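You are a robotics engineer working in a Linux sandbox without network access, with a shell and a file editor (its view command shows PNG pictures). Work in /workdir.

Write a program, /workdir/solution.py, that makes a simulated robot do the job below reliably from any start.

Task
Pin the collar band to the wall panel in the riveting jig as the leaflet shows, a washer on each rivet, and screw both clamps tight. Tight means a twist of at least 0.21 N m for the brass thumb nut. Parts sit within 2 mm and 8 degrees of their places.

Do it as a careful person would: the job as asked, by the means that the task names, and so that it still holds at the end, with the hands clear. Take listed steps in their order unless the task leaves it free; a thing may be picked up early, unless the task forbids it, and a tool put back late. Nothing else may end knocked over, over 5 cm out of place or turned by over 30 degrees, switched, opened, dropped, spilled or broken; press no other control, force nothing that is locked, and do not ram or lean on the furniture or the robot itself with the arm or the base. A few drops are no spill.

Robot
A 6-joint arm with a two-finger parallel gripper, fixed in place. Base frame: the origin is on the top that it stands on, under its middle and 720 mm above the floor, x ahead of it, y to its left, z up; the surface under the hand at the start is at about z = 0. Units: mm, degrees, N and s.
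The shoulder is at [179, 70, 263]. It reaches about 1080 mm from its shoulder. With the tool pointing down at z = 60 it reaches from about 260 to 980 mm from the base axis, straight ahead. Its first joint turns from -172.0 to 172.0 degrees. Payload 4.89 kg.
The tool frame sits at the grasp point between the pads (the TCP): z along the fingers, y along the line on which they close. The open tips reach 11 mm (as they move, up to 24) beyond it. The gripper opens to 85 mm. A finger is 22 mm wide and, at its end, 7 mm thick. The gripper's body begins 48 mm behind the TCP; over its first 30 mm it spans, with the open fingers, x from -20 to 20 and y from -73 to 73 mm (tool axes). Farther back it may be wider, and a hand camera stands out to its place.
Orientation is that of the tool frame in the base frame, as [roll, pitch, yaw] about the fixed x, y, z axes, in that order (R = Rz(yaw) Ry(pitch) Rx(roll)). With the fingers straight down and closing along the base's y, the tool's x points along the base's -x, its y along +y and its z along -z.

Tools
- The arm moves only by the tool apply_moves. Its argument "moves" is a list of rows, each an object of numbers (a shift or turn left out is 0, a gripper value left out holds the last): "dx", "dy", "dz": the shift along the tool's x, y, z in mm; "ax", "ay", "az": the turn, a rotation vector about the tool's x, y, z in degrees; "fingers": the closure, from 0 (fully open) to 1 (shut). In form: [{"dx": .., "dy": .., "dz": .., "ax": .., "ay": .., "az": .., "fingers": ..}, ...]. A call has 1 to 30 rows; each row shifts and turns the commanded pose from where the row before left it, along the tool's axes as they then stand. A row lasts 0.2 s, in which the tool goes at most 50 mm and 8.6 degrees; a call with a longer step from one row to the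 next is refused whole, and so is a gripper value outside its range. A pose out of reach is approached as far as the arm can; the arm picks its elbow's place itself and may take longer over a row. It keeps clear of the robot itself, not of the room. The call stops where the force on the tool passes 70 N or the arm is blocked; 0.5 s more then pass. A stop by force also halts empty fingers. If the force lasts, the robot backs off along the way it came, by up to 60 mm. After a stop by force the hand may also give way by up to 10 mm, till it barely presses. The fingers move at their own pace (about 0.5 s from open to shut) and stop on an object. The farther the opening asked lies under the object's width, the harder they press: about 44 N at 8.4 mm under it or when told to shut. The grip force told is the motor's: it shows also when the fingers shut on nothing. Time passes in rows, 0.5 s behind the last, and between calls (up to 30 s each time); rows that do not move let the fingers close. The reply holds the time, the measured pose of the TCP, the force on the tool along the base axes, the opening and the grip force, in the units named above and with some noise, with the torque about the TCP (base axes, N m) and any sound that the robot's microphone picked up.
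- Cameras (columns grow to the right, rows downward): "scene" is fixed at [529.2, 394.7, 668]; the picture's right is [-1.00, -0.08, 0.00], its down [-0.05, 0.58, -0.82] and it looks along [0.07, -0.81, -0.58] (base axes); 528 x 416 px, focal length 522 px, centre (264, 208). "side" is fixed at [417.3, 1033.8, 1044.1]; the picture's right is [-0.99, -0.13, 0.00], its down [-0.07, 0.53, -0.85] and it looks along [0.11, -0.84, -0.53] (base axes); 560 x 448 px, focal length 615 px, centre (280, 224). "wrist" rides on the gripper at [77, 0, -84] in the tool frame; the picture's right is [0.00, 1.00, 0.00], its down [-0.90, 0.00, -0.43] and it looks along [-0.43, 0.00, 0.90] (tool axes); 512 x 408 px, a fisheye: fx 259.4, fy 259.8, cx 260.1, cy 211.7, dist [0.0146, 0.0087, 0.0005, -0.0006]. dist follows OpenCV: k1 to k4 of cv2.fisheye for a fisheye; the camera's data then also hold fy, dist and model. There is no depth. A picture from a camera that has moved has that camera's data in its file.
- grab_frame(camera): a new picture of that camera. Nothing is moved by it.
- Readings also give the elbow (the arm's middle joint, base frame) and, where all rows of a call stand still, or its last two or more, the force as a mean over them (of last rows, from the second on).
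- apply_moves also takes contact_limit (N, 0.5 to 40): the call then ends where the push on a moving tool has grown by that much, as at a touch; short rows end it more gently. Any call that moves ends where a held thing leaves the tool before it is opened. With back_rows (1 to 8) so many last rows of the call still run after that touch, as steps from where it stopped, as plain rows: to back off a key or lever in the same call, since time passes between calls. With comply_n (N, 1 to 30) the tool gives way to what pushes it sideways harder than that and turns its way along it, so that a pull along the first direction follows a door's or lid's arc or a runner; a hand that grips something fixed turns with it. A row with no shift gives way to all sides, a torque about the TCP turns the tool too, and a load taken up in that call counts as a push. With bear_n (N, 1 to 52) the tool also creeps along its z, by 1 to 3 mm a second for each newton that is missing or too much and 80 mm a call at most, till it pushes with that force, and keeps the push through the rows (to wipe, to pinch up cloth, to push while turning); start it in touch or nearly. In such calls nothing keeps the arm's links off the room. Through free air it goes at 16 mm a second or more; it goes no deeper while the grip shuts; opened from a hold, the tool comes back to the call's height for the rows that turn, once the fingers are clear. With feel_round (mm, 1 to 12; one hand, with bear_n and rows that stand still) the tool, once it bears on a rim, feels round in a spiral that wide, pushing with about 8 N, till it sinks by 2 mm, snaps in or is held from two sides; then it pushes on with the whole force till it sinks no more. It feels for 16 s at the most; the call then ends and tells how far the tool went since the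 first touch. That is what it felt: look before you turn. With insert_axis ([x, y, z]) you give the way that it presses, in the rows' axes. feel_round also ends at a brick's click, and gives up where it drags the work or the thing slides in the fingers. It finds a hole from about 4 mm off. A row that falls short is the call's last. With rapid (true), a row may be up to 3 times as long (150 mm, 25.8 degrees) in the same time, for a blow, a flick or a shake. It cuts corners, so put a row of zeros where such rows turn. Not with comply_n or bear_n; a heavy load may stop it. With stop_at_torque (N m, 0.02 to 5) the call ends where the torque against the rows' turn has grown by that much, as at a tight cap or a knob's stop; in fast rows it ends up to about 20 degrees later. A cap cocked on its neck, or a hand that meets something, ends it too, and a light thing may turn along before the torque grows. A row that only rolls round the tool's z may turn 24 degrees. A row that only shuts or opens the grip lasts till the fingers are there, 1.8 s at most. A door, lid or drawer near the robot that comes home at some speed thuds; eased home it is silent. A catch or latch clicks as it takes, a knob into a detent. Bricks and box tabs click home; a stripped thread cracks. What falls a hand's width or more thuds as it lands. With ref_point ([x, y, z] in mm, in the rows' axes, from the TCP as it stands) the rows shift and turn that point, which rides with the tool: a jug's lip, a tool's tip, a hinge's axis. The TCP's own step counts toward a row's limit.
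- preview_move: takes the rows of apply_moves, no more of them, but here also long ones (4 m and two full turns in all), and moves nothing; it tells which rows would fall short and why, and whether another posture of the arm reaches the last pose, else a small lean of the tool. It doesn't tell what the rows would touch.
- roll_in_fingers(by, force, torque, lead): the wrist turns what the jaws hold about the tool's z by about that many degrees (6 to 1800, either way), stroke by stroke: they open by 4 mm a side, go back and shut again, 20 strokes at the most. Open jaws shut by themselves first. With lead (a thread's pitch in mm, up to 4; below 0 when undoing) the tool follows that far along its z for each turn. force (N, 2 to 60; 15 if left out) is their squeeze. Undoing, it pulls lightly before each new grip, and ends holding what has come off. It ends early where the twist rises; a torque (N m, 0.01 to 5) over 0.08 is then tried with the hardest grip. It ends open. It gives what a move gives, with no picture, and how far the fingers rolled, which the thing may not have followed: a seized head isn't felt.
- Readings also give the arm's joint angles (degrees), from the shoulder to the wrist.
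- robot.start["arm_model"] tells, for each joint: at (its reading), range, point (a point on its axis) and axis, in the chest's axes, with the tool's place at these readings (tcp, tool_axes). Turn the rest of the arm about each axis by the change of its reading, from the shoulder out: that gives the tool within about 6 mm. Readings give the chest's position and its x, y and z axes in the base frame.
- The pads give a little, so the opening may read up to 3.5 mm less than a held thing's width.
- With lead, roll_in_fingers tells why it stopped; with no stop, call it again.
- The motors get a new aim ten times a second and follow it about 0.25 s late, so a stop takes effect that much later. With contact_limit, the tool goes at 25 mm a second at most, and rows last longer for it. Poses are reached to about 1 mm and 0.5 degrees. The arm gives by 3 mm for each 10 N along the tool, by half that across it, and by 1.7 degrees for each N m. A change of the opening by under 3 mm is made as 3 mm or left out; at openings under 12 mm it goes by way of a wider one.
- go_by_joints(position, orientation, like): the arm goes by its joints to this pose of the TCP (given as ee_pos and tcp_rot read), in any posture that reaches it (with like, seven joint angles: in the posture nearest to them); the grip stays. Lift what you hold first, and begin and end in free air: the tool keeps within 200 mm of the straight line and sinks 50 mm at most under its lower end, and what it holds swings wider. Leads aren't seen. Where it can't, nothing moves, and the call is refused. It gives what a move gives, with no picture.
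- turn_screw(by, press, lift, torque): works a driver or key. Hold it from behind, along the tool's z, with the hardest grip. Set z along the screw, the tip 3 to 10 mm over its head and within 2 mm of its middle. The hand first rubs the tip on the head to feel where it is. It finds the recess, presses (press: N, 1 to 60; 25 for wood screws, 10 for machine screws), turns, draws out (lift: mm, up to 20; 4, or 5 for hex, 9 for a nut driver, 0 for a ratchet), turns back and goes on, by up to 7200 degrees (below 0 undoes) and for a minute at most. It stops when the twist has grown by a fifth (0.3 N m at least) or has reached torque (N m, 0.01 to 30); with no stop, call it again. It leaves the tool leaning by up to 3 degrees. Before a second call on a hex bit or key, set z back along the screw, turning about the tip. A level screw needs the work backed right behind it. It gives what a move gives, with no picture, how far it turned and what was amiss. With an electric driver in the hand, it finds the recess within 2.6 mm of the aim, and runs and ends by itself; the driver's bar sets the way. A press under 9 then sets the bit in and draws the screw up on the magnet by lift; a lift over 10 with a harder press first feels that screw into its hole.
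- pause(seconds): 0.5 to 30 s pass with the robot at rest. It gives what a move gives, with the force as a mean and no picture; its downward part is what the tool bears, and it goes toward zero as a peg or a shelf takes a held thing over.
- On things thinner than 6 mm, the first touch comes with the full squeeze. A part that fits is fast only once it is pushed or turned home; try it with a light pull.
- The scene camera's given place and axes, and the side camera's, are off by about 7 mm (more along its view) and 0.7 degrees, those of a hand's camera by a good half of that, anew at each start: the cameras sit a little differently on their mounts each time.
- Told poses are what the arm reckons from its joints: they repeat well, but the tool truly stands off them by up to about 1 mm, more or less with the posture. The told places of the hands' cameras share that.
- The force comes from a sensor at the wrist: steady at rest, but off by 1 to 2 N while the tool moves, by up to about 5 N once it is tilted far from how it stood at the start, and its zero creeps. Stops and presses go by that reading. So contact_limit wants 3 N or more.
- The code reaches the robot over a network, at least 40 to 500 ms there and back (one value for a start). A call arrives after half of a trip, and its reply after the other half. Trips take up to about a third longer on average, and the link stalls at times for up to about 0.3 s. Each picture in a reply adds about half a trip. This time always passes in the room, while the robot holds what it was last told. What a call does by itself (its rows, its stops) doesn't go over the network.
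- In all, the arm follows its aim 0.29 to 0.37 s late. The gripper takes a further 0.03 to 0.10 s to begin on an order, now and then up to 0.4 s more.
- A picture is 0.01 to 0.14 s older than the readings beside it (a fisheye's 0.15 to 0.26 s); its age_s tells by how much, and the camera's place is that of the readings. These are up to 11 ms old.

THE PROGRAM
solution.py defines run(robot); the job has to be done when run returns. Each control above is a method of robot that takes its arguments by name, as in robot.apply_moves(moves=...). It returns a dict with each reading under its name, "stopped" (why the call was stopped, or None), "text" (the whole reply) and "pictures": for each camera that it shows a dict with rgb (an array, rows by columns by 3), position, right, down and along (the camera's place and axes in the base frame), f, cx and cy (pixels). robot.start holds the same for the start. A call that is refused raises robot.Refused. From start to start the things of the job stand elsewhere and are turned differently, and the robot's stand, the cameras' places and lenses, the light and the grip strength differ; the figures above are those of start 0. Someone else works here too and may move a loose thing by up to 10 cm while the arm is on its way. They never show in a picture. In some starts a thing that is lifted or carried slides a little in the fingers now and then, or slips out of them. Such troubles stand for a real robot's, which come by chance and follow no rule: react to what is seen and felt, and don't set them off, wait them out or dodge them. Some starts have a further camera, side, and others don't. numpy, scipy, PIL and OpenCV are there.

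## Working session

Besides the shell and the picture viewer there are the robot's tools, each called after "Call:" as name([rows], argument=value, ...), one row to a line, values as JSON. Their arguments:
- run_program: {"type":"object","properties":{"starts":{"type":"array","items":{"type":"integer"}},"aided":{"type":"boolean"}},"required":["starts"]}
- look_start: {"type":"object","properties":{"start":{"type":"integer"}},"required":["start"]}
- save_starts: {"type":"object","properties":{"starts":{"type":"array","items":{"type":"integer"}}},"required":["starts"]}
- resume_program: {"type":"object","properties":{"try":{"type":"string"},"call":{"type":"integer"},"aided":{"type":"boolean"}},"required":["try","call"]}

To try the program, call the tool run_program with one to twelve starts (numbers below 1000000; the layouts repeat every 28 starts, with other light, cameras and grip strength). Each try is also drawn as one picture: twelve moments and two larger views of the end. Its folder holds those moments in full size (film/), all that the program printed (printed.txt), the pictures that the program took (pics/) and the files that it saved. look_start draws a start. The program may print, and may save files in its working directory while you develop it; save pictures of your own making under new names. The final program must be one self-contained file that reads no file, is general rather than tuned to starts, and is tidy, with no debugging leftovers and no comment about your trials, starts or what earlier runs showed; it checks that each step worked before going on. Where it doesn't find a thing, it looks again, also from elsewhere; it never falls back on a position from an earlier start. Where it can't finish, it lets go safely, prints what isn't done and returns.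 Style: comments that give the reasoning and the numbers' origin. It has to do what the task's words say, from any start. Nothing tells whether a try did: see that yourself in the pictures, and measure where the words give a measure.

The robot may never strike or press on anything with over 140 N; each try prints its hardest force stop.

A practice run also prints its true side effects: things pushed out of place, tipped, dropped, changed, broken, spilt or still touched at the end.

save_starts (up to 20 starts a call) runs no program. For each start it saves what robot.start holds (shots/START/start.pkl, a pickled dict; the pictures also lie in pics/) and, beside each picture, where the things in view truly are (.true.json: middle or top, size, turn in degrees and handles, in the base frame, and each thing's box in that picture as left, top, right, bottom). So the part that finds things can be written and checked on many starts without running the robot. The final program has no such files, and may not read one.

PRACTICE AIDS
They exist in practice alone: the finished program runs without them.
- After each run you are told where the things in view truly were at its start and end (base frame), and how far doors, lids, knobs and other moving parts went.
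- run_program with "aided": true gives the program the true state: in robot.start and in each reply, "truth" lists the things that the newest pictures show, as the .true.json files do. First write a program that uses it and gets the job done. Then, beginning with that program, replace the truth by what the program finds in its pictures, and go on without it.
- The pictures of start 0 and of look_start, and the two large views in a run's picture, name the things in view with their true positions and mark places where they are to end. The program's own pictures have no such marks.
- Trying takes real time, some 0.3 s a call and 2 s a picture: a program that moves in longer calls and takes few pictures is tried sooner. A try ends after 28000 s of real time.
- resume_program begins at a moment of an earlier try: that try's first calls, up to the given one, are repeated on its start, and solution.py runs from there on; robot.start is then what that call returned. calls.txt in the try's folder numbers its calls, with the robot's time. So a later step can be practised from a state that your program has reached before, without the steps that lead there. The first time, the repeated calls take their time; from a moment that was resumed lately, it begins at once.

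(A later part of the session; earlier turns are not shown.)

Call:
run_program(starts=[9,5,18], aided=true)

```text
start 9: the program ran to its end; ended at 669 s after 149 calls; force stops 0; side effects: none; picture: runs/014_start9/film.png
truly, at the start (base frame, mm): toothed wall panel middle [393.0, -142.0, 28.0], turned -90.0 degrees; lipped collar band middle [286.0, -142.0, 27.0], turned -90.0 degrees; flat-head rivet middle [438.0, -801.0, 23.0], turned -28.0 degrees; copper washer middle [290.0, -645.0, 25.0], turned -90.0 degrees; flat-head rivet middle [419.0, -570.0, 23.0], turned 149.0 degrees; copper washer middle [290.0, -691.0, 25.0], turned -90.0 degrees; flat-head rivet middle [337.0, -706.0, 23.0], turned -174.0 degrees; copper washer middle [290.0, -737.0, 25.0], turned -90.0 degrees; flat-head rivet middle [248.0, -638.0, 23.0], turned 48.0 degrees; copper washer middle [290.0, -783.0, 25.0], turned -90.0 degrees; flat-head rivet middle [197.0, -667.0, 23.0], turned 19.0 degrees; copper washer middle [290.0, -829.0, 25.0], turned -90.0 degrees; strap clamp middle [400.0, -632.0, 18.0], turned -142.0 degrees; strap clamp middle [443.0, -867.0, 14.0], turned -75.0 degrees; brass thumb nut middle [193.0, -404.0, 20.0], turned 120.0 degrees; brass thumb nut middle [425.0, -313.0, 20.0], turned -127.0 degrees
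truly, at the end (base frame, mm): toothed wall panel middle [393.0, -142.0, 28.0], turned -90.0 degrees; lipped collar band middle [286.0, -142.0, 27.0], turned -90.0 degrees; flat-head rivet middle [393.0, -727.0, 23.0], turned -28.0 degrees; copper washer middle [290.0, -645.0, 25.0], turned -90.0 degrees; flat-head rivet middle [419.0, -570.0, 23.0], turned 149.0 degrees; copper washer middle [290.0, -691.0, 25.0], turned -90.0 degrees; flat-head rivet middle [338.0, -706.0, 23.0], turned -174.0 degrees; copper washer middle [290.0, -737.0, 25.0], turned -90.0 degrees; flat-head rivet middle [248.0, -638.0, 23.0], turned 48.0 degrees; copper washer middle [290.0, -783.0, 25.0], turned -90.0 degrees; flat-head rivet middle [197.0, -667.0, 23.0], turned 19.0 degrees; copper washer middle [290.0, -829.0, 25.0], turned -90.0 degrees; strap clamp middle [285.0, -316.0, 36.0], turned 90.0 degrees; strap clamp middle [285.0, -564.0, 36.0], turned -90.0 degrees; brass thumb nut middle [285.0, -317.0, 50.0], turned -49.0 degrees; brass thumb nut middle [285.0, -563.0, 50.0], turned 58.0 degrees
seated 4 sim 668 real 1322 pics 33

start 5: the program ran to its end; ended at 671 s after 163 calls; force stops 0; side effects: none; picture: runs/014_start5/film.png
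truly, at the start (base frame, mm): toothed wall panel middle [1058.0, -143.0, 28.0], turned 180.0 degrees; lipped collar band middle [1058.0, -36.0, 27.0], turned 180.0 degrees; flat-head rivet middle [420.0, -135.0, 23.0], turned 68.0 degrees; copper washer middle [555.0, -40.0, 25.0], turned 180.0 degrees; flat-head rivet middle [498.0, -245.0, 5.0], turned -148.0 degrees; copper washer middle [509.0, -40.0, 25.0], turned 180.0 degrees; flat-head rivet middle [384.0, -11.0, 23.0], turned -14.0 degrees; copper washer middle [463.0, -40.0, 25.0], turned 180.0 degrees; flat-head rivet middle [508.0, -126.0, 23.0], turned -93.0 degrees; copper washer middle [417.0, -40.0, 25.0], turned 180.0 degrees; flat-head rivet middle [612.0, 57.0, 23.0], turned 105.0 degrees; copper washer middle [371.0, -40.0, 25.0], turned 180.0 degrees; strap clamp middle [526.0, 67.0, 18.0], turned -167.0 degrees; strap clamp middle [420.0, 44.0, 18.0], turned 105.0 degrees; brass thumb nut middle [561.0, -229.0, 12.0], turned 3.0 degrees; brass thumb nut middle [969.0, 25.0, 20.0], turned -100.0 degrees
truly, at the end (base frame, mm): toothed wall panel middle [1058.0, -143.0, 28.0], turned 180.0 degrees; lipped collar band middle [1058.0, -36.0, 27.0], turned 180.0 degrees; flat-head rivet middle [420.0, -135.0, 23.0], turned 68.0 degrees; copper washer middle [555.0, -40.0, 25.0], turned 180.0 degrees; flat-head rivet middle [498.0, -245.0, 5.0], turned -148.0 degrees; copper washer middle [509.0, -40.0, 25.0], turned -180.0 degrees; flat-head rivet middle [384.0, -11.0, 23.0], turned -14.0 degrees; copper washer middle [463.0, -40.0, 25.0], turned 180.0 degrees; flat-head rivet middle [508.0, -126.0, 23.0], turned -93.0 degrees; copper washer middle [417.0, -40.0, 25.0], turned 180.0 degrees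; flat-head rivet middle [612.0, 57.0, 23.0], turned 105.0 degrees; copper washer middle [371.0, -40.0, 25.0], turned 180.0 degrees; strap clamp middle [636.0, -34.0, 36.0], turned -180.0 degrees; strap clamp middle [883.0, -35.0, 36.0], turned 0.0 degrees; brass thumb nut middle [637.0, -34.0, 50.0], turned 140.0 degrees; brass thumb nut middle [883.0, -35.0, 50.0], turned 100.0 degrees
seated 4 sim 671 real 1342 pics 36

start 18: the program ran to its end; ended at 340 s after 99 calls; force stops 0; side effects: none; picture: runs/014_start18/film.png
truly, at the start (base frame, mm): toothed wall panel middle [754.0, -743.0, 28.0], turned 135.0 degrees; lipped collar band middle [829.0, -667.0, 27.0], turned 135.0 degrees; flat-head rivet middle [325.0, -438.0, 11.0], turned 47.0 degrees; copper washer middle [470.0, -314.0, 25.0], turned 135.0 degrees; flat-head rivet middle [306.0, -387.0, 23.0], turned -155.0 degrees; copper washer middle [438.0, -282.0, 25.0], turned 135.0 degrees; flat-head rivet middle [632.0, -355.0, 23.0], turned 90.0 degrees; copper washer middle [405.0, -249.0, 25.0], turned 135.0 degrees; flat-head rivet middle [422.0, -215.0, 23.0], turned 138.0 degrees; copper washer middle [373.0, -217.0, 25.0], turned 135.0 degrees; flat-head rivet middle [270.0, -316.0, 23.0], turned 52.0 degrees; copper washer middle [340.0, -184.0, 25.0], turned 135.0 degrees; strap clamp middle [341.0, -348.0, 18.0], turned 64.0 degrees; strap clamp middle [223.0, -292.0, 18.0], turned -129.0 degrees; brass thumb nut middle [516.0, -613.0, 20.0], turned -42.0 degrees; brass thumb nut middle [557.0, -280.0, 20.0], turned -111.0 degrees
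truly, at the end (base frame, mm): toothed wall panel middle [754.0, -743.0, 28.0], turned 135.0 degrees; lipped collar band middle [829.0, -667.0, 27.0], turned 135.0 degrees; flat-head rivet middle [325.0, -438.0, 11.0], turned 47.0 degrees; copper washer middle [470.0, -314.0, 25.0], turned 135.0 degrees; flat-head rivet middle [306.0, -387.0, 23.0], turned -155.0 degrees; copper washer middle [438.0, -282.0, 25.0], turned 135.0 degrees; flat-head rivet middle [632.0, -355.0, 23.0], turned 90.0 degrees; copper washer middle [405.0, -249.0, 25.0], turned 135.0 degrees; flat-head rivet middle [422.0, -215.0, 23.0], turned 138.0 degrees; copper washer middle [373.0, -217.0, 25.0], turned 135.0 degrees; flat-head rivet middle [270.0, -316.0, 23.0], turned 52.0 degrees; copper washer middle [340.0, -184.0, 25.0], turned 135.0 degrees; strap clamp middle [531.0, -369.0, 36.0], turned 135.0 degrees; strap clamp middle [707.0, -543.0, 36.0], turned -45.0 degrees; brass thumb nut middle [706.0, -542.0, 50.0], turned 146.0 degrees; brass thumb nut middle [557.0, -281.0, 20.0], turned -111.0 degrees
py", line 1436, in run
    thing = thing or max([t for t in cell.loose if t.shape is shape], key=lambda t: t.fit + t.rests - t.tilt / 100)
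                     ~~~^^^^^^^^^^^^^^^^^^^^^^^^^^^^^^^^^^^^^^^^^^^^^^^^^^^^^^^^^^^^^^^^^^^^^^^^^^^^^^^^^^^^^^^^^^^
ValueError: max() iterable argument is empty

seated 3 sim 340 real 623 pics 27
```

```bash
cd /workdir && cut -c1-900 runs/014_start18/log.txt | head -70
```

```text
   58 p14 == clamp [395.6 164.3  17.9] 3 (2332, 0.87, 0.76, True, 2) (True, 0, -4)
   63 p15 confirm [-0.  0.  0.] 0.82 0.76
   68 p15 down -0.5 None [-0.2 -0.4  0.5]
   69 p15 shut 22.0 39.7 [0.3, -0.3, 0.3]
   71 p15 lifted None 22.0 [0.3, -0.3, -0.9]
   76 p16 load [0.34 0.47 0.01 0.26 1.16 0.37] 0.71
   76 p16 anchor [-0.13 -0.27  0.12] [0.94 0.  ]
   78 p16 off [-0.1  -0.05 28.99] [0.36 0.76 0.66]
   84 p16 in 0.1 of 22.0 False [0.3, -0.3, 0.0] [0.06, 0.02, 0.01]
   87 p17 anchor [ 0.1  -0.41  0.03] [0.92 0.45]
   87 p17 verify [1.08 0.15 0.  ] 0.64
   94 p19 == clamp [272.6 119.3  17.9] 3 (2480, 0.94, 0.75, True, 2) (True, 0, 4)
   98 p20 confirm [-0.7 -0.   0. ] 0.79 0.75
  103 p20 down 0.5 None [ 0.7 -0.6 -0.5]
  105 p20 shut 22.0 39.8 [0.4, -0.6, 0.6]
  106 p20 lifted None 22.0 [0.4, -0.4, -0.9]
  110 p21 load [-0.03  0.28  0.05  0.28  0.06  0.2 ] 0.67
  110 p21 anchor [-0.17  0.05 -0.16] [0.89 0.56]
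  112 p21 off [ 0.07  0.27 28.95] [ 0.08 -0.25  0.29]
  118 p21 in 0.2 of 22.0 False [0.2, -0.6, 1.1] [0.1, 0.05, 0.01]
  121 p22 anchor [-0.26 -0.03 -0.19] [0.96 0.51]
  121 p22 verify [1.1  0.12 0.  ] 0.76
  127 p24 == nut [-38.3 183.8  19.5] 0 (1744, 1.0, 0.77, True, 2) (True, 0, 0)
  131 p25 confirm [0.3 0.2 0. ] 0.69 0.77
  136 p25 down 0.1 None [ 0.8 -0.8 -0.1]
  137 p25 shut 27.6 40.1 [0.2, -0.3, 0.9]
  139 p25 lifted None 27.6 [0.5, -0.3, -0.5]
  142 p26 load [0.22 0.3  0.11 0.06 1.27 0.  ] 0.96
  142 p26 anchor [-0.25 -0.2   0.08] [1.   0.72]
  151 p26 off [-0.51  0.04 13.6 ] [ 0.26  1.17 -0.  ]
  153 p26 in 7.4 of 11.0 True [0.4, -0.8, 0.7] [0.15, 0.07, 0.02]
  173 p26 roll -0.5 None time: 172.7 | ee_pos: [706.2, -542.7, 80.1] | tcp_rot: [179.7, 0.1, 15.3] | contact_force: [0.2, -0.5, 0.5] | mean force: [0.28, -0.53, -0.06] | torque: [0.09, 0.02, 0.01] | finger_gap: 41.2 | grasp_force: 0.1 | joint angles: [-49.1, 60.6, 0.0, 51.9, 112.7, 90.2, 115.6] | elbow: [308.0, -275.0, 471.9] | chest position: [-0.0, -0.0, 263.0] | chest axes: [[1.0, 0.0, 0.0], [0.0, 1.0, 0.0], [0.0, 0.0, 1.0]] | fingers rolled: 360.0 | strokes: 3 ['stopped', 'text', 'time', 'ee_pos', 'tcp_rot', 'contact_force', 'mean force', 'torque', 'finger_gap', 'grasp_force', 'joint angles', 'elbow', 'chest position', 'chest axes', 'fingers rolled', 'strokes', 'truth', 'pictures']
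  173 p26 [([706.0, -543.0, 57.0], 0), ([557.0, -280.0, 20.0], 0)]
  201 p26 roll -1.3 None time: 200.8 | ee_pos: [705.3, -543.2, 78.8] | tcp_rot: [-180.0, 0.2, 15.5] | contact_force: [0.1, -0.2, 0.3] | mean force: [0.08, -0.49, 0.31] | torque: [0.05, 0.03, 0.0] | finger_gap: 41.2 | grasp_force: 0.0 | joint 
  201 p26 [([706.0, -543.0, 56.0], 0), ([557.0, -281.0, 20.0], 0)]
  229 p26 roll -0.8 None time: 228.6 | ee_pos: [705.9, -543.1, 78.0] | tcp_rot: [-179.8, 0.4, 15.7] | contact_force: [0.1, -0.3, 0.3] | mean force: [0.02, -0.21, 0.36] | torque: [0.08, 0.01, 0.02] | finger_gap: 41.2 | grasp_force: 0.0 | join 
  229 p26 [([706.0, -543.0, 55.0], 0), ([557.0, -281.0, 20.0], 0)]
  257 p26 roll -0.7 None time: 256.7 | ee_pos: [706.2, -543.0, 77.3] | tcp_rot: [-179.3, 0.4, 15.8] | contact_force: [-0.1, -0.3, 0.9] | mean force: [-0.09, -0.41, 0.83] | torque: [0.06, -0.02, 0.0] | finger_gap: 41.2 | grasp_force: 0.1 | jo 
  257 p26 [([706.0, -543.0, 53.0], 0), ([557.0, -281.0, 20.0], 0)]
  284 p26 roll -0.5 None time: 284.5 | ee_pos: [705.9, -543.3, 76.8] | tcp_rot: [-179.1, 0.5, 15.9] | contact_force: [0.1, -0.2, 0.5] | mean force: [0.07, -0.09, 0.26] | torque: [0.04, 0.02, 0.0] | finger_gap: 41.2 | grasp_force: 0.2 | joint 
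  284 p26 [([706.0, -543.0, 52.0], 0), ([557.0, -281.0, 20.0], 0)]
  312 p26 roll -0.8 None time: 312.4 | ee_pos: [706.1, -543.1, 76.0] | tcp_rot: [-178.7, 0.1, 15.9] | contact_force: [0.0, -0.3, 0.3] | mean force: [0.12, -0.25, 0.36] | torque: [0.08, -0.02, 0.0] | finger_gap: 41.2 | grasp_force: 0.1 | join 
  312 p26 [([706.0, -542.0, 51.0], 0), ([557.0, -281.0, 20.0], 0)]
  336 p26 roll -0.2 the twist at the wrist rose to the torque asked for time: 336.1 | ee_pos: [706.2, -542.5, 75.8] | tcp_rot: [-179.6, -1.2, 70.1] | contact_force: [0.3, 0.1, 0.4] | mean force: [0.38, 0.05, 0.39] | torque: [0.03, 0.01, 0.0] | finger_gap: 41.2 | grasp_force: 0.0 | joint angles: [-49.4, 61.4, 0.0, 50.7, 111.1, 89.2, 60.5] | elbow: [308.1, -279.1, 467.0] | chest position: [-0.0, -0.0, 263.0] | chest axes: [[1.0, 0.0, 0.0], [0.0, 1.0, 0.0], [0.0, 0.0, 1.0]] | fingers rolled: 167.0 | strokes: 3 | stopped: the twist at the wrist rose to the torque asked for 
  336 p26 [([706.0, -542.0, 50.0], 0), ([557.0, -281.0, 20.0], 0)]
  340 p27 anchor [-0.06 -0.01 -0.09] [0.99 0.39]
  340 p27 verify [ 0.4  -1.04  0.  ] 0.8
  340 p27 Traceback (most recent call last): |   File "solution.py", line 1479, in run |     try: _run(robot) |          ~~~~^^^^^^^ |   File "solution.py", line 1436, in run |     thing = thing or max([t for t in cell.loose if t.shape is shape], key=lambda t: t.fit + t.rests - t.tilt / 100) |                      ~~~^^^^^^^^^^^^^^^^^^^^^^^^^^^^^^^^^^^^^^^^^^^^^^^^^^^^^^^^^^^^^^^^^^^^^^^^^^^^^^^^^^^^^^^^^^^ | ValueError: max() iterable argument is empty | 
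```

```bash
cd /workdir && for s in 9 5; do sed -e 's/| contact_force.*| finger_gap/ fg/; s/| joint.*| fingers rolled/ rolled/; s/| joint.*//' runs/014_start$s/log.txt | cut -c1-170; done
```

```text
   80 p14 == clamp [191.8 115.2  17.9] 3 (2542, 0.92, 0.87, True, 2) (True, 0, 4)
   86 p15 confirm [-0.2 -0.3  0. ] 0.81 0.87
   92 p15 down -0.3 None [-0.4 -0.3  0.3]
   93 p15 shut 22.1 33.5 [0.4, 0.0, 0.6]
   95 p15 lifted None 22.1 [-0.5, 0.1, -1.2]
  101 p16 load [-0.65  0.12  0.18  0.23 -1.18  0.32] 0.69
  101 p16 anchor [ 0.09  0.09 -0.18] [0.88 0.7 ]
  106 p16 off [-0.23 -0.16 26.  ] [ 0.33 -1.08 -0.15]
  112 p16 in -0.1 of 22.0 False [0.5, 0.0, 0.0] [0.0, 0.03, 0.01]
  116 p17 anchor [ 0.2   0.24 -0.22] [0.93 0.55]
  116 p17 verify [-0.93 -0.09  0.  ] 0.8
  129 p20 == clamp [427.6 158.   14. ] 16 (3540, 0.83, 0.74, False, 3) (True, 8, -15)
  140 p21 confirm [ 0.6 -0.4  0. ] 0.86 0.74
  146 p21 down -0.3 None [0.5 0.  0.2]
  147 p21 shut 22.1 34.2 [0.6, 0.0, -0.3]
  149 p21 lifted None 22.1 [0.7, 0.3, -1.9]
  153 p22 load [0.2  0.17 0.01 0.07 0.64 0.89] 0.84
  153 p22 anchor [0.82 0.4  0.21] [0.8  0.72]
  155 p22 off [-0.04 -0.27 28.72] [0.03 0.64 0.84]
  158 p22 in 20.4 of 22.0 True [0.6, 1.0, -2.7] [-0.12, 0.1, -0.05]
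  169 p22 off [ 0.41 -0.11 25.43] [-0.07  0.54  0.84]
  172 p22 in 20.5 of 22.0 True [0.4, -0.1, -2.4] [-0.07, 0.06, -0.03]
  184 p22 off [-1.29  0.09 25.53] [-0.07  0.54  0.84]
  190 p22 in 0.7 of 22.0 False [0.3, 0.4, -2.4] [-0.19, 0.05, -0.01]
  193 p23 anchor [0.29 0.45 0.23] [0.76 0.49]
  193 p23 verify [-1.83 -0.09  0.  ] 0.52
  199 p25 == nut [-35.4 -91.7  19.5] 0 (1512, 0.99, 0.66, True, 2) (True, 0, 0)
  205 p26 confirm [-0.3  0.1  0. ] 0.76 0.66
  210 p26 down 0.4 None [ 0.2  0.5 -0.4]
  212 p26 shut 27.5 34.3 [0.1, -0.1, 0.4]
  214 p26 lifted None 27.5 [0.1, 0.0, -0.6]
  216 p27 load [-0.22  0.07  0.1   0.01  0.12  0.  ] 0.92
  216 p27 anchor [ 0.23  0.09 -0.14] [0.86 0.73]
  220 p27 off [ 0.26 -0.09 16.24] [-0.09  0.22  0.  ]
  223 p27 in 7.1 of 11.0 True [0.3, -0.2, 1.0] [0.0, 0.06, 0.01]
  252 p27 roll -1.4 None time: 252.1 | ee_pos: [285.2, -316.1, 79.0] | tcp_rot: [179.6, -0.4, 74.9]  fg: 41.2 | grasp_force: 0.0  rolled: 360.0 | strokes: 4 ['stopped', '
  252 p27 [([285.0, -317.0, 57.0], 0), ([425.0, -313.0, 20.0], 0)]
  282 p27 roll -1.3 None time: 282.4 | ee_pos: [285.1, -316.5, 77.7] | tcp_rot: [179.2, -0.2, 75.1]  fg: 41.2 | grasp_force: 0.1 
  282 p27 [([285.0, -317.0, 56.0], 0), ([425.0, -313.0, 20.0], 0)]
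  313 p27 roll -1.0 None time: 313.0 | ee_pos: [284.9, -316.3, 76.7] | tcp_rot: [178.9, -0.4, 74.8]  fg: 41.2 | grasp_force: 0.1 
  313 p27 [([285.0, -317.0, 55.0], 0), ([425.0, -313.0, 20.0], 0)]
  343 p27 roll -1.4 None time: 343.3 | ee_pos: [284.7, -316.6, 75.3] | tcp_rot: [178.2, -0.3, 74.6]  fg: 41.2 | grasp_force: 0.0 
  343 p27 [([285.0, -317.0, 53.0], 0), ([425.0, -313.0, 20.0], 0)]
  373 p27 roll -1.3 None time: 373.0 | ee_pos: [284.4, -316.3, 74.0] | tcp_rot: [177.7, -0.2, 74.2]  fg: 41.2 | grasp_force: 0.1 
  373 p27 [([285.0, -317.0, 52.0], 0), ([425.0, -313.0, 20.0], 0)]
  403 p27 roll -1.5 None time: 402.7 | ee_pos: [284.1, -317.0, 72.5] | tcp_rot: [177.2, -0.1, 74.4]  fg: 41.2 | grasp_force: 0.1 
  403 p27 [([285.0, -317.0, 51.0], 0), ([425.0, -313.0, 20.0], 0)]
  428 p27 roll -0.7 the twist at the wrist rose to the torque asked for time: 428.3 | ee_pos: [284.3, -316.3, 71.8] | tcp_rot: [178.0, 0.2, 85.2]  fg: 41.6 | grasp_force:
  428 p27 [([285.0, -317.0, 50.0], 0), ([425.0, -313.0, 20.0], 0)]
  432 p28 anchor [ 0.21 -0.4  -0.02] [0.86 0.53]
  432 p28 verify [-0.41  0.06  0.  ] 0.82
  439 p30 == nut [-126.6  140.1   19.5] 0 (1519, 0.99, 0.71, True, 2) (True, 0, 0)
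  443 p31 confirm [0.  0.2 0. ] 0.8 0.71
  449 p31 down -0.0 None [0.  0.4 0. ]
  450 p31 shut 27.5 33.1 [0.5, 0.2, 0.4]
  452 p31 lifted None 27.5 [0.7, -0.1, -0.5]
  456 p32 load [-0.09  0.03  0.11 -0.09  1.43  0.  ] 1.0
  456 p32 anchor [0.13 0.06 0.17] [1.   0.25]
  457 p32 off [-0.24 -0.15 16.92] [-0.09  1.43  0.  ]
  461 p32 in 6.8 of 11.0 True [0.0, -0.3, 0.4] [0.03, 0.09, 0.0]
  490 p32 roll -0.7 None time: 489.6 | ee_pos: [285.8, -563.1, 79.3] | tcp_rot: [-180.0, -0.2, 75.0]  fg: 41.6 | grasp_force: 0.0  rolled: 360.0 | strokes: 4 ['stopped', 
  490 p32 [([285.0, -317.0, 50.0], 0), ([285.0, -563.0, 57.0], 0)]
  520 p32 roll -1.6 None time: 519.6 | ee_pos: [285.6, -562.6, 77.7] | tcp_rot: [-179.8, -0.4, 74.8]  fg: 41.2 | grasp_force: 0.1 
  520 p32 [([285.0, -317.0, 50.0], 0), ([285.0, -563.0, 56.0], 0)]
  550 p32 roll -1.1 None time: 549.5 | ee_pos: [285.4, -562.9, 76.6] | tcp_rot: [179.9, -0.8, 75.0]  fg: 41.2 | grasp_force: 0.0 | join 
  550 p32 [([285.0, -317.0, 50.0], 0), ([285.0, -563.0, 55.0], 0)]
  579 p32 roll -1.8 None time: 579.0 | ee_pos: [285.6, -563.0, 74.8] | tcp_rot: [179.8, -0.7, 75.0]  fg: 41.2 | grasp_force: 0.0 
  579 p32 [([285.0, -317.0, 50.0], 0), ([285.0, -563.0, 53.0], 0)]
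  608 p32 roll -1.3 None time: 608.0 | ee_pos: [285.3, -562.9, 73.5] | tcp_rot: [179.5, -1.0, 75.1]  fg: 41.2 | grasp_force: 0.1 
  608 p32 [([285.0, -317.0, 50.0], 0), ([285.0, -563.0, 52.0], 0)]
  638 p32 roll -1.6 None time: 638.0 | ee_pos: [285.1, -563.4, 71.9] | tcp_rot: [179.4, -1.1, 75.3]  fg: 41.2 | grasp_force: 0.1 
  638 p32 [([285.0, -317.0, 50.0], 0), ([285.0, -563.0, 51.0], 0)]
  664 p32 roll -0.2 the twist at the wrist rose to the torque asked for time: 664.3 | ee_pos: [285.4, -563.3, 71.7] | tcp_rot: [178.8, -0.3, 130.2]  fg: 41.6 | grasp_forc
  664 p32 [([285.0, -317.0, 50.0], 0), ([285.0, -563.0, 50.0], 0)]
  668 p33 anchor [ 0.19  0.13 -0.1 ] [0.66 0.3 ]
  668 p33 verify [-0.78 -0.18  0.  ] 0.78
   69 p14 == clamp [339.8 -79.5  17.9] 3 (2563, 0.95, 0.89, True, 2) (True, 0, 4)
   73 p15 confirm [0.1 0.3 0. ] 0.82 0.89
   78 p15 down 0.5 None [ 0.3 -0.4 -0.4]
   79 p15 shut 22.0 26.0 [-0.2, 0.3, -0.2]
   81 p15 lifted None 22.0 [-0.5, 0.3, -1.5]
   87 p16 load [-0.02  0.08  0.08  0.06 -0.05  0.2 ] 0.66
   87 p16 anchor [0.41 0.22 0.04] [0.92 0.7 ]
   95 p16 off [ 0.2   0.02 25.68] [-0.04 -0.15 -0.1 ]
  101 p16 in -0.0 of 22.000000000000004 False [-0.6, 0.4, -0.6] [-0.04, -0.06, 0.0]
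  105 p17 anchor [ 0.5   0.22 -0.03] [0.83 0.57]
  105 p17 verify [-0.95  0.71  0.  ] 0.8
  112 p19 == clamp [ 234.2 -101.7   17.9] 3 (2373, 0.86, 0.83, True, 2) (True, 0, 4)
  119 p20 confirm [-0.5  0.5  0. ] 0.85 0.83
  124 p20 down -0.1 None [-0.2 -0.   0.1]
  125 p20 shut 22.0 25.5 [-0.5, -0.2, -0.3]
  127 p20 lifted None 22.0 [-0.2, -0.2, -2.2]
  130 p21 load [ 0.08  0.68 -0.04  0.45 -2.07  0.48] 0.7
  130 p21 anchor [-0.06 -0.59  0.14] [0.96 0.53]
  132 p21 off [-0.08  0.06 26.26] [ 0.55 -1.96  0.39]
  139 p21 in 0.1 of 22.000000000000004 False [-0.4, 0.3, -0.4] [-0.01, -0.01, 0.0]
  142 p22 anchor [ 0.05 -0.32  0.15] [0.95 0.52]
  142 p22 verify [ 1.21 -0.64  0.  ] 0.79
  149 p24 == nut [-209.   -60.2   19.5] 0 (1520, 0.98, 0.73, True, 2) (True, 0, 0)
  153 p25 confirm [ 0.2 -0.2  0. ] 0.8 0.73
  158 p25 down 0.6 None [-0.3 -0.6 -0.6]
  159 p25 shut 27.5 26.4 [-0.1, -0.2, -0.2]
  161 p25 lifted None 27.5 [0.0, 0.1, -1.5]
  164 p26 load [-0.34  0.62 -0.07  0.36 -2.45  0.  ] 0.88
  164 p26 anchor [-0.29  0.13 -0.1 ] [0.99 0.53]
  173 p26 off [-0.68  0.17 13.17] [ 0.46 -2.55  0.  ]
  175 p26 in 7.7 of 11.000000000000007 True [-0.6, -0.4, 0.1] [0.07, -0.06, -0.01]
  205 p26 roll -1.4 None time: 204.9 | ee_pos: [882.9, -35.4, 79.6] | tcp_rot: [179.8, 0.2, 104.6]  fg: 41.5 | grasp_force: 0.1  rolled: 360.0 | strokes: 4 ['stopped', 't
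  205 p26 [([561.0, -229.0, 12.0], 51), ([883.0, -35.0, 57.0], 0)]
  235 p26 roll -1.0 None time: 235.0 | ee_pos: [883.0, -34.7, 78.6] | tcp_rot: [-179.8, 0.4, 104.9]  fg: 41.5 | grasp_force: 0.1 
  235 p26 [([561.0, -229.0, 12.0], 51), ([883.0, -35.0, 56.0], 0)]
  266 p26 roll -1.5 None time: 265.7 | ee_pos: [883.4, -35.1, 77.1] | tcp_rot: [-179.5, 0.2, 104.6]  fg: 41.5 | grasp_force: 0.1 |  
  266 p26 [([561.0, -229.0, 12.0], 50), ([883.0, -35.0, 55.0], 0)]
  296 p26 roll -0.7 None time: 296.0 | ee_pos: [883.4, -35.2, 76.4] | tcp_rot: [-179.3, 0.2, 104.6]  fg: 41.5 | grasp_force: 0.0 |  
  296 p26 [([561.0, -229.0, 12.0], 50), ([883.0, -35.0, 53.0], 0)]
  326 p26 roll -1.3 None time: 325.6 | ee_pos: [883.3, -35.4, 75.1] | tcp_rot: [-179.3, 0.2, 104.6]  fg: 41.5 | grasp_force: 0.0 
  326 p26 [([561.0, -230.0, 12.0], 50), ([883.0, -35.0, 52.0], 0)]
  355 p26 roll -1.3 None time: 355.3 | ee_pos: [883.2, -34.7, 73.8] | tcp_rot: [-179.2, 0.2, 104.5]  fg: 41.5 | grasp_force: 0.0 |  
  355 p26 [([561.0, -230.0, 12.0], 49), ([883.0, -35.0, 51.0], 0)]
  383 p26 roll -0.5 the twist at the wrist rose to the torque asked for time: 382.7 | ee_pos: [883.3, -34.5, 73.3] | tcp_rot: [-179.1, -0.3, 143.6]  fg: 41.5 | grasp_forc
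  383 p26 [([561.0, -230.0, 12.0], 49), ([883.0, -35.0, 50.0], 0)]
  386 p27 anchor [-0.39 -0.48  0.25] [0.85 0.39]
  386 p27 verify [ 0.87 -0.69  0.  ] 0.78
  397 p30 == nut [199.1 194.3  13.1] 51 (2069, 0.98, 0.77, False, 3) (False, 0, 25)
  408 p31 confirm [ 0.2 -0.3  0. ] 0.84 0.77
  413 p31 down -0.2 None [ 0.4 -0.   0.5]
  414 p31 shut 27.5 25.8 [-1.3, -1.1, -0.7]
  416 p31 lifted None 27.5 [-1.5, -1.0, -1.7]
  423 p31 set down 0.2 None
  430 p33 == nut [178.5 155.6  19.5] 0 (1522, 0.99, 0.67, True, 2) (True, 0, 0)
  435 p34 confirm [-0.2  0.1  0. ] 0.73 0.67
  440 p34 down -0.4 None [-0.4  0.5  0.4]
  442 p34 shut 28.1 25.5 [-0.7, -0.3, -0.2]
  444 p34 lifted None 28.1 [-0.6, -0.2, -1.1]
  446 p35 load [-0.53  0.45 -0.05  0.43 -2.48  0.  ] 0.8
  446 p35 anchor [-0.01  0.14 -0.12] [0.93 0.66]
  456 p35 off [ 0.48  0.49 13.88] [ 0.43 -2.48 -0.  ]
  458 p35 in 9.9 of 11.000000000000007 True [-0.6, -0.2, -1.6] [0.05, -0.08, -0.01]
  486 p35 roll -0.8 None time: 486.5 | ee_pos: [637.0, -34.8, 81.4] | tcp_rot: [-179.6, 0.2, 89.5]  fg: 41.5 | grasp_force: 0.0  rolled: 360.0 | strokes: 3 ['stopped', 't
  486 p35 [([637.0, -35.0, 57.0], 0), ([883.0, -35.0, 50.0], 0)]
  516 p35 roll -1.3 None time: 515.9 | ee_pos: [637.2, -35.1, 80.1] | tcp_rot: [-179.8, 0.7, 89.5]  fg: 41.5 | grasp_force: 0.1 |  
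  516 p35 [([637.0, -35.0, 56.0], 0), ([883.0, -35.0, 50.0], 0)]
  545 p35 roll -1.6 None time: 544.7 | ee_pos: [637.3, -34.8, 78.5] | tcp_rot: [-179.1, 0.6, 89.9]  fg: 41.5 | grasp_force: 0.0 
  545 p35 [([637.0, -35.0, 55.0], 0), ([883.0, -35.0, 50.0], 0)]
  574 p35 roll -1.3 None time: 574.2 | ee_pos: [637.3, -34.1, 77.2] | tcp_rot: [-178.9, 0.6, 89.8]  fg: 41.5 | grasp_force: 0.0 |  
  574 p35 [([637.0, -35.0, 54.0], 0), ([883.0, -35.0, 50.0], 0)]
  603 p35 roll -1.8 None time: 602.6 | ee_pos: [637.4, -34.6, 75.4] | tcp_rot: [-178.4, 0.5, 89.9]  fg: 41.5 | grasp_force: 0.2 | jo 
  603 p35 [([637.0, -35.0, 52.0], 0), ([883.0, -35.0, 50.0], 0)]
  631 p35 roll -1.6 None time: 630.8 | ee_pos: [637.5, -34.5, 73.8] | tcp_rot: [-178.3, 0.6, 89.6]  fg: 41.5 | grasp_force: 0.0 
  631 p35 [([637.0, -35.0, 51.0], 0), ([883.0, -35.0, 50.0], 0)]
  667 p35 roll -0.7 the twist at the wrist rose to the torque asked for time: 667.3 | ee_pos: [636.9, -33.9, 73.1] | tcp_rot: [-178.4, -0.4, 121.8]  fg: 41.5 | grasp_forc
  667 p35 [([637.0, -34.0, 50.0], 0), ([883.0, -35.0, 50.0], 0)]
  671 p36 anchor [ 0.5  -0.64 -0.12] [0.98 0.41]
  671 p36 verify [ 0.2  -0.41  0.  ] 0.73
```

View /workdir/runs/014_start5/film.png

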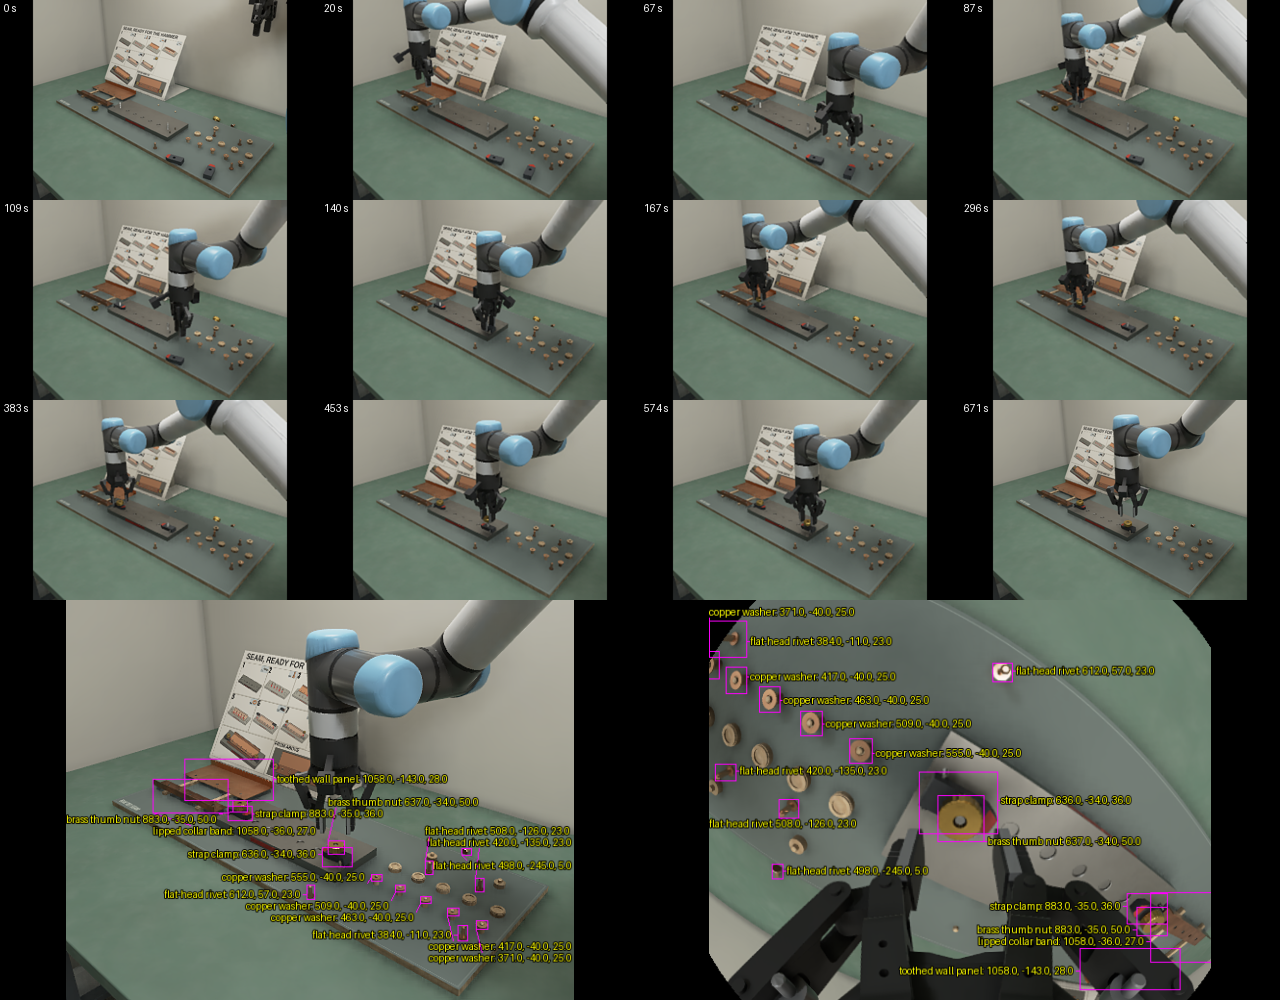

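```bash
cd /workdir
for s in 9 16 18; do grep -A12 -E "== (panel|band)" runs/011_start$s/log.txt | grep -vE "down|lifted|shut|washer" | cut -c1-130; done; grep -h -A1 "lifted" runs/011_start9/log.txt | grep load | head -14
```

```text
  328 p52 == panel [-297.8  107.4   28.2] 0 (34216, 0.85, 0.86, True, 2) (True, 0.0, 0)
  337 p53 confirm [ 0.3 -0.2  0. ] 0.84 0.86
  351 p54 load [-0.42 -0.16  0.32 -0.54  0.46  0.27] 0.76
  351 p54 anchor [-0.36  0.23  0.  ] [0.99 0.38]
  355 p54 off [-0.29 -0.63 21.59] [ 0.06 -0.03  0.21]
  360 p54 in -0.2 of 19.5 None [0.7, 0.0, -0.6] [0.09, 0.0, 0.01]
  365 p55 anchor [0.81 0.49 0.13] [0.99 0.44]
  365 p55 verify [-1.17  0.2   0.  ] 0.79
  371 p57 == band [-297.4    0.7   27. ] 0 (15653, 0.91, 0.77, True, 2) (True, 5.0, 15)
  380 p58 confirm [0.3 0.2 0. ] 0.81 0.77
  392 p59 load [-0.11  0.76  1.25 -0.75  0.01 -0.38] 0.75
  392 p59 anchor [ 0.34  0.29 -0.11] [0.94 0.56]
  396 p59 off [-0.12  0.18 20.16] [ 0.06 -0.39 -0.05]
  401 p59 in -0.2 of 18.0 None [0.6, 0.7, 0.7] [-0.12, 0.01, 0.04]
  404 p60 anchor [ 0.43  0.25 -0.22] [0.95 0.45]
  404 p60 verify [ 0.3  -0.87  0.  ] 0.6
  418 p63 confirm [-0.2  0.1  0. ] 1.0 0.93
  237 p39 == panel [-297.9  107.6   28.2] 0 (34171, 0.89, 0.89, True, 2) (True, 0.0, 0)
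  246 p40 confirm [ 0.3 -0.4  0. ] 0.76 0.89
  260 p41 load [-0.1  -0.24  0.23 -0.04  0.04  0.04] 0.8
  260 p41 anchor [-0.28  0.4   0.06] [0.97 0.35]
  262 p41 off [ 0.29 -0.23 21.91] [-0.24 -0.36 -0.22]
  265 p41 in 17.0 of 19.5 stopped in row 9: the force on the tool changed by as much as was asked; the commanded pose now lies on 
  266 p42 load [-0.04 -0.12  0.1   0.03 -0.1  -0.05] 0.9
  266 p42 anchor [-0.13  0.05  0.12] [0.99 0.43]
  270 p42 off [ 0.35 -0.09 22.05] [0.18 0.35 0.22]
  275 p42 in 0.6 of 19.5 None [-0.6, -0.5, -1.5] [0.1, -0.17, 0.0]
--
  284 p45 == band [-297.4    1.    27. ] 0 (14202, 0.92, 0.74, True, 2) (True, 5.0, 15)
  292 p46 confirm [-0.1  0.2  0. ] 0.82 0.74
  304 p47 load [ 0.16 -0.07  0.54 -0.29 -0.21 -0.08] 0.69
  304 p47 anchor [ 0.4   0.09 -0.18] [1.   0.56]
  307 p47 off [ 0.1   0.25 20.53] [ 0.    0.29 -0.05]
  312 p47 in 0.9 of 18.0 None [-1.0, 0.5, -0.6] [-0.07, -0.14, -0.06]
  316 p48 anchor [ 0.32  0.1  -0.07] [1.   0.62]
  316 p48 verify [ 0.74 -0.13  0.  ] 0.49
  329 p51 confirm [0.1 0.  0. ] 1.0 0.8
  213 p39 == panel [-297.8  107.5   28.2] 0 (27290, 0.78, 0.73, True, 2) (True, 20.0, 45)
  226 p40 confirm [0.4 0.2 0. ] 0.86 0.73
  238 p41 load [-0.23 -0.54  0.77 -0.09 -0.64 -0.01] 0.88
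  238 p41 anchor [ 0.29 -0.27 -0.07] [0.87 0.3 ]
  240 p41 off [-0.36  0.01 21.77] [ 0.15  0.26 -0.44]
  246 p41 in -0.2 of 19.5 None [-0.8, -1.9, -3.5] [0.16, -0.02, 0.22]
  249 p42 anchor [ 0.04 -0.43 -0.07] [0.79 0.54]
  249 p42 verify [ 0.17 -0.16  0.  ] 0.75
  263 p44 == band [-297.9    0.3   27. ] 0 (12923, 0.91, 0.69, True, 2) (True, 5.0, -30)
  274 p45 confirm [ 0.  -0.1  0. ] 0.74 0.69
  285 p46 load [ 0.71  0.15  2.79  2.46  0.06 -1.42] 0.72
  285 p46 anchor [ 0.   -0.37  0.1 ] [0.82 0.  ]
  288 p46 off [ 0.27  0.22 20.48] [ 0.2   0.03 -0.13]
  294 p46 in 2.8 of 18.0 stopped in row 21: the force on the tool changed by as much as was asked; the commanded pose now lies on 
  297 p47 anchor [ 0.11 -0.51 -0.03] [0.9  0.88]
  297 p47 verify [ 0.13 -0.74  0.  ] 0.81
  308 p50 confirm [ 0.3 -0.1  0. ] 0.98 0.78
  101 p16 load [ 0.31 -0.02 -0.02 -0.04  0.92  0.  ] 0.53
  138 p21 load [ 0.32  0.08  0.01 -0.42 -1.21  0.  ] 0.67
  174 p26 load [ 0.01  0.26 -0.03 -0.79  1.27  0.  ] 0.55
  211 p31 load [ 0.04  0.38 -0.03 -0.99  1.49  0.  ] 0.69
  312 p49 load [-0.3   0.09 -0.   -0.29 -0.96  0.  ] 0.61
  351 p54 load [-0.42 -0.16  0.32 -0.54  0.46  0.27] 0.76
  392 p59 load [-0.11  0.76  1.25 -0.75  0.01 -0.38] 0.75
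  430 p63 Traceback (most recent call last): |   File "solution.py", line 1413, in run |     try: _run(robot) |          ~~~~^^^^^^^ |   File "solution.py", line 1386, in run |     cell.insert(plan) |     ~~~~~~~~~~~^^^^^^ |   File "solution.py", line 1317, in insert |     self.travel(raised(plan.goal @ inverse(self.load.pose), entry + 9)) |     ~~~~~~~~~~~^^^^^^^^^^^^^^^^^^^^^^^^^^^^^^^^^^^^^^^^^^^^^^^^^^^^^^^^ |   File "solution.py", line 952, in travel |     raise Trouble(f"the hand did not arrive ({stopped or 'it fell short'})") | <run_path>.Trouble: the hand did not arrive (stopped in row 13: the held thing left the tool; the commanded pose is now the measured one) | 
```

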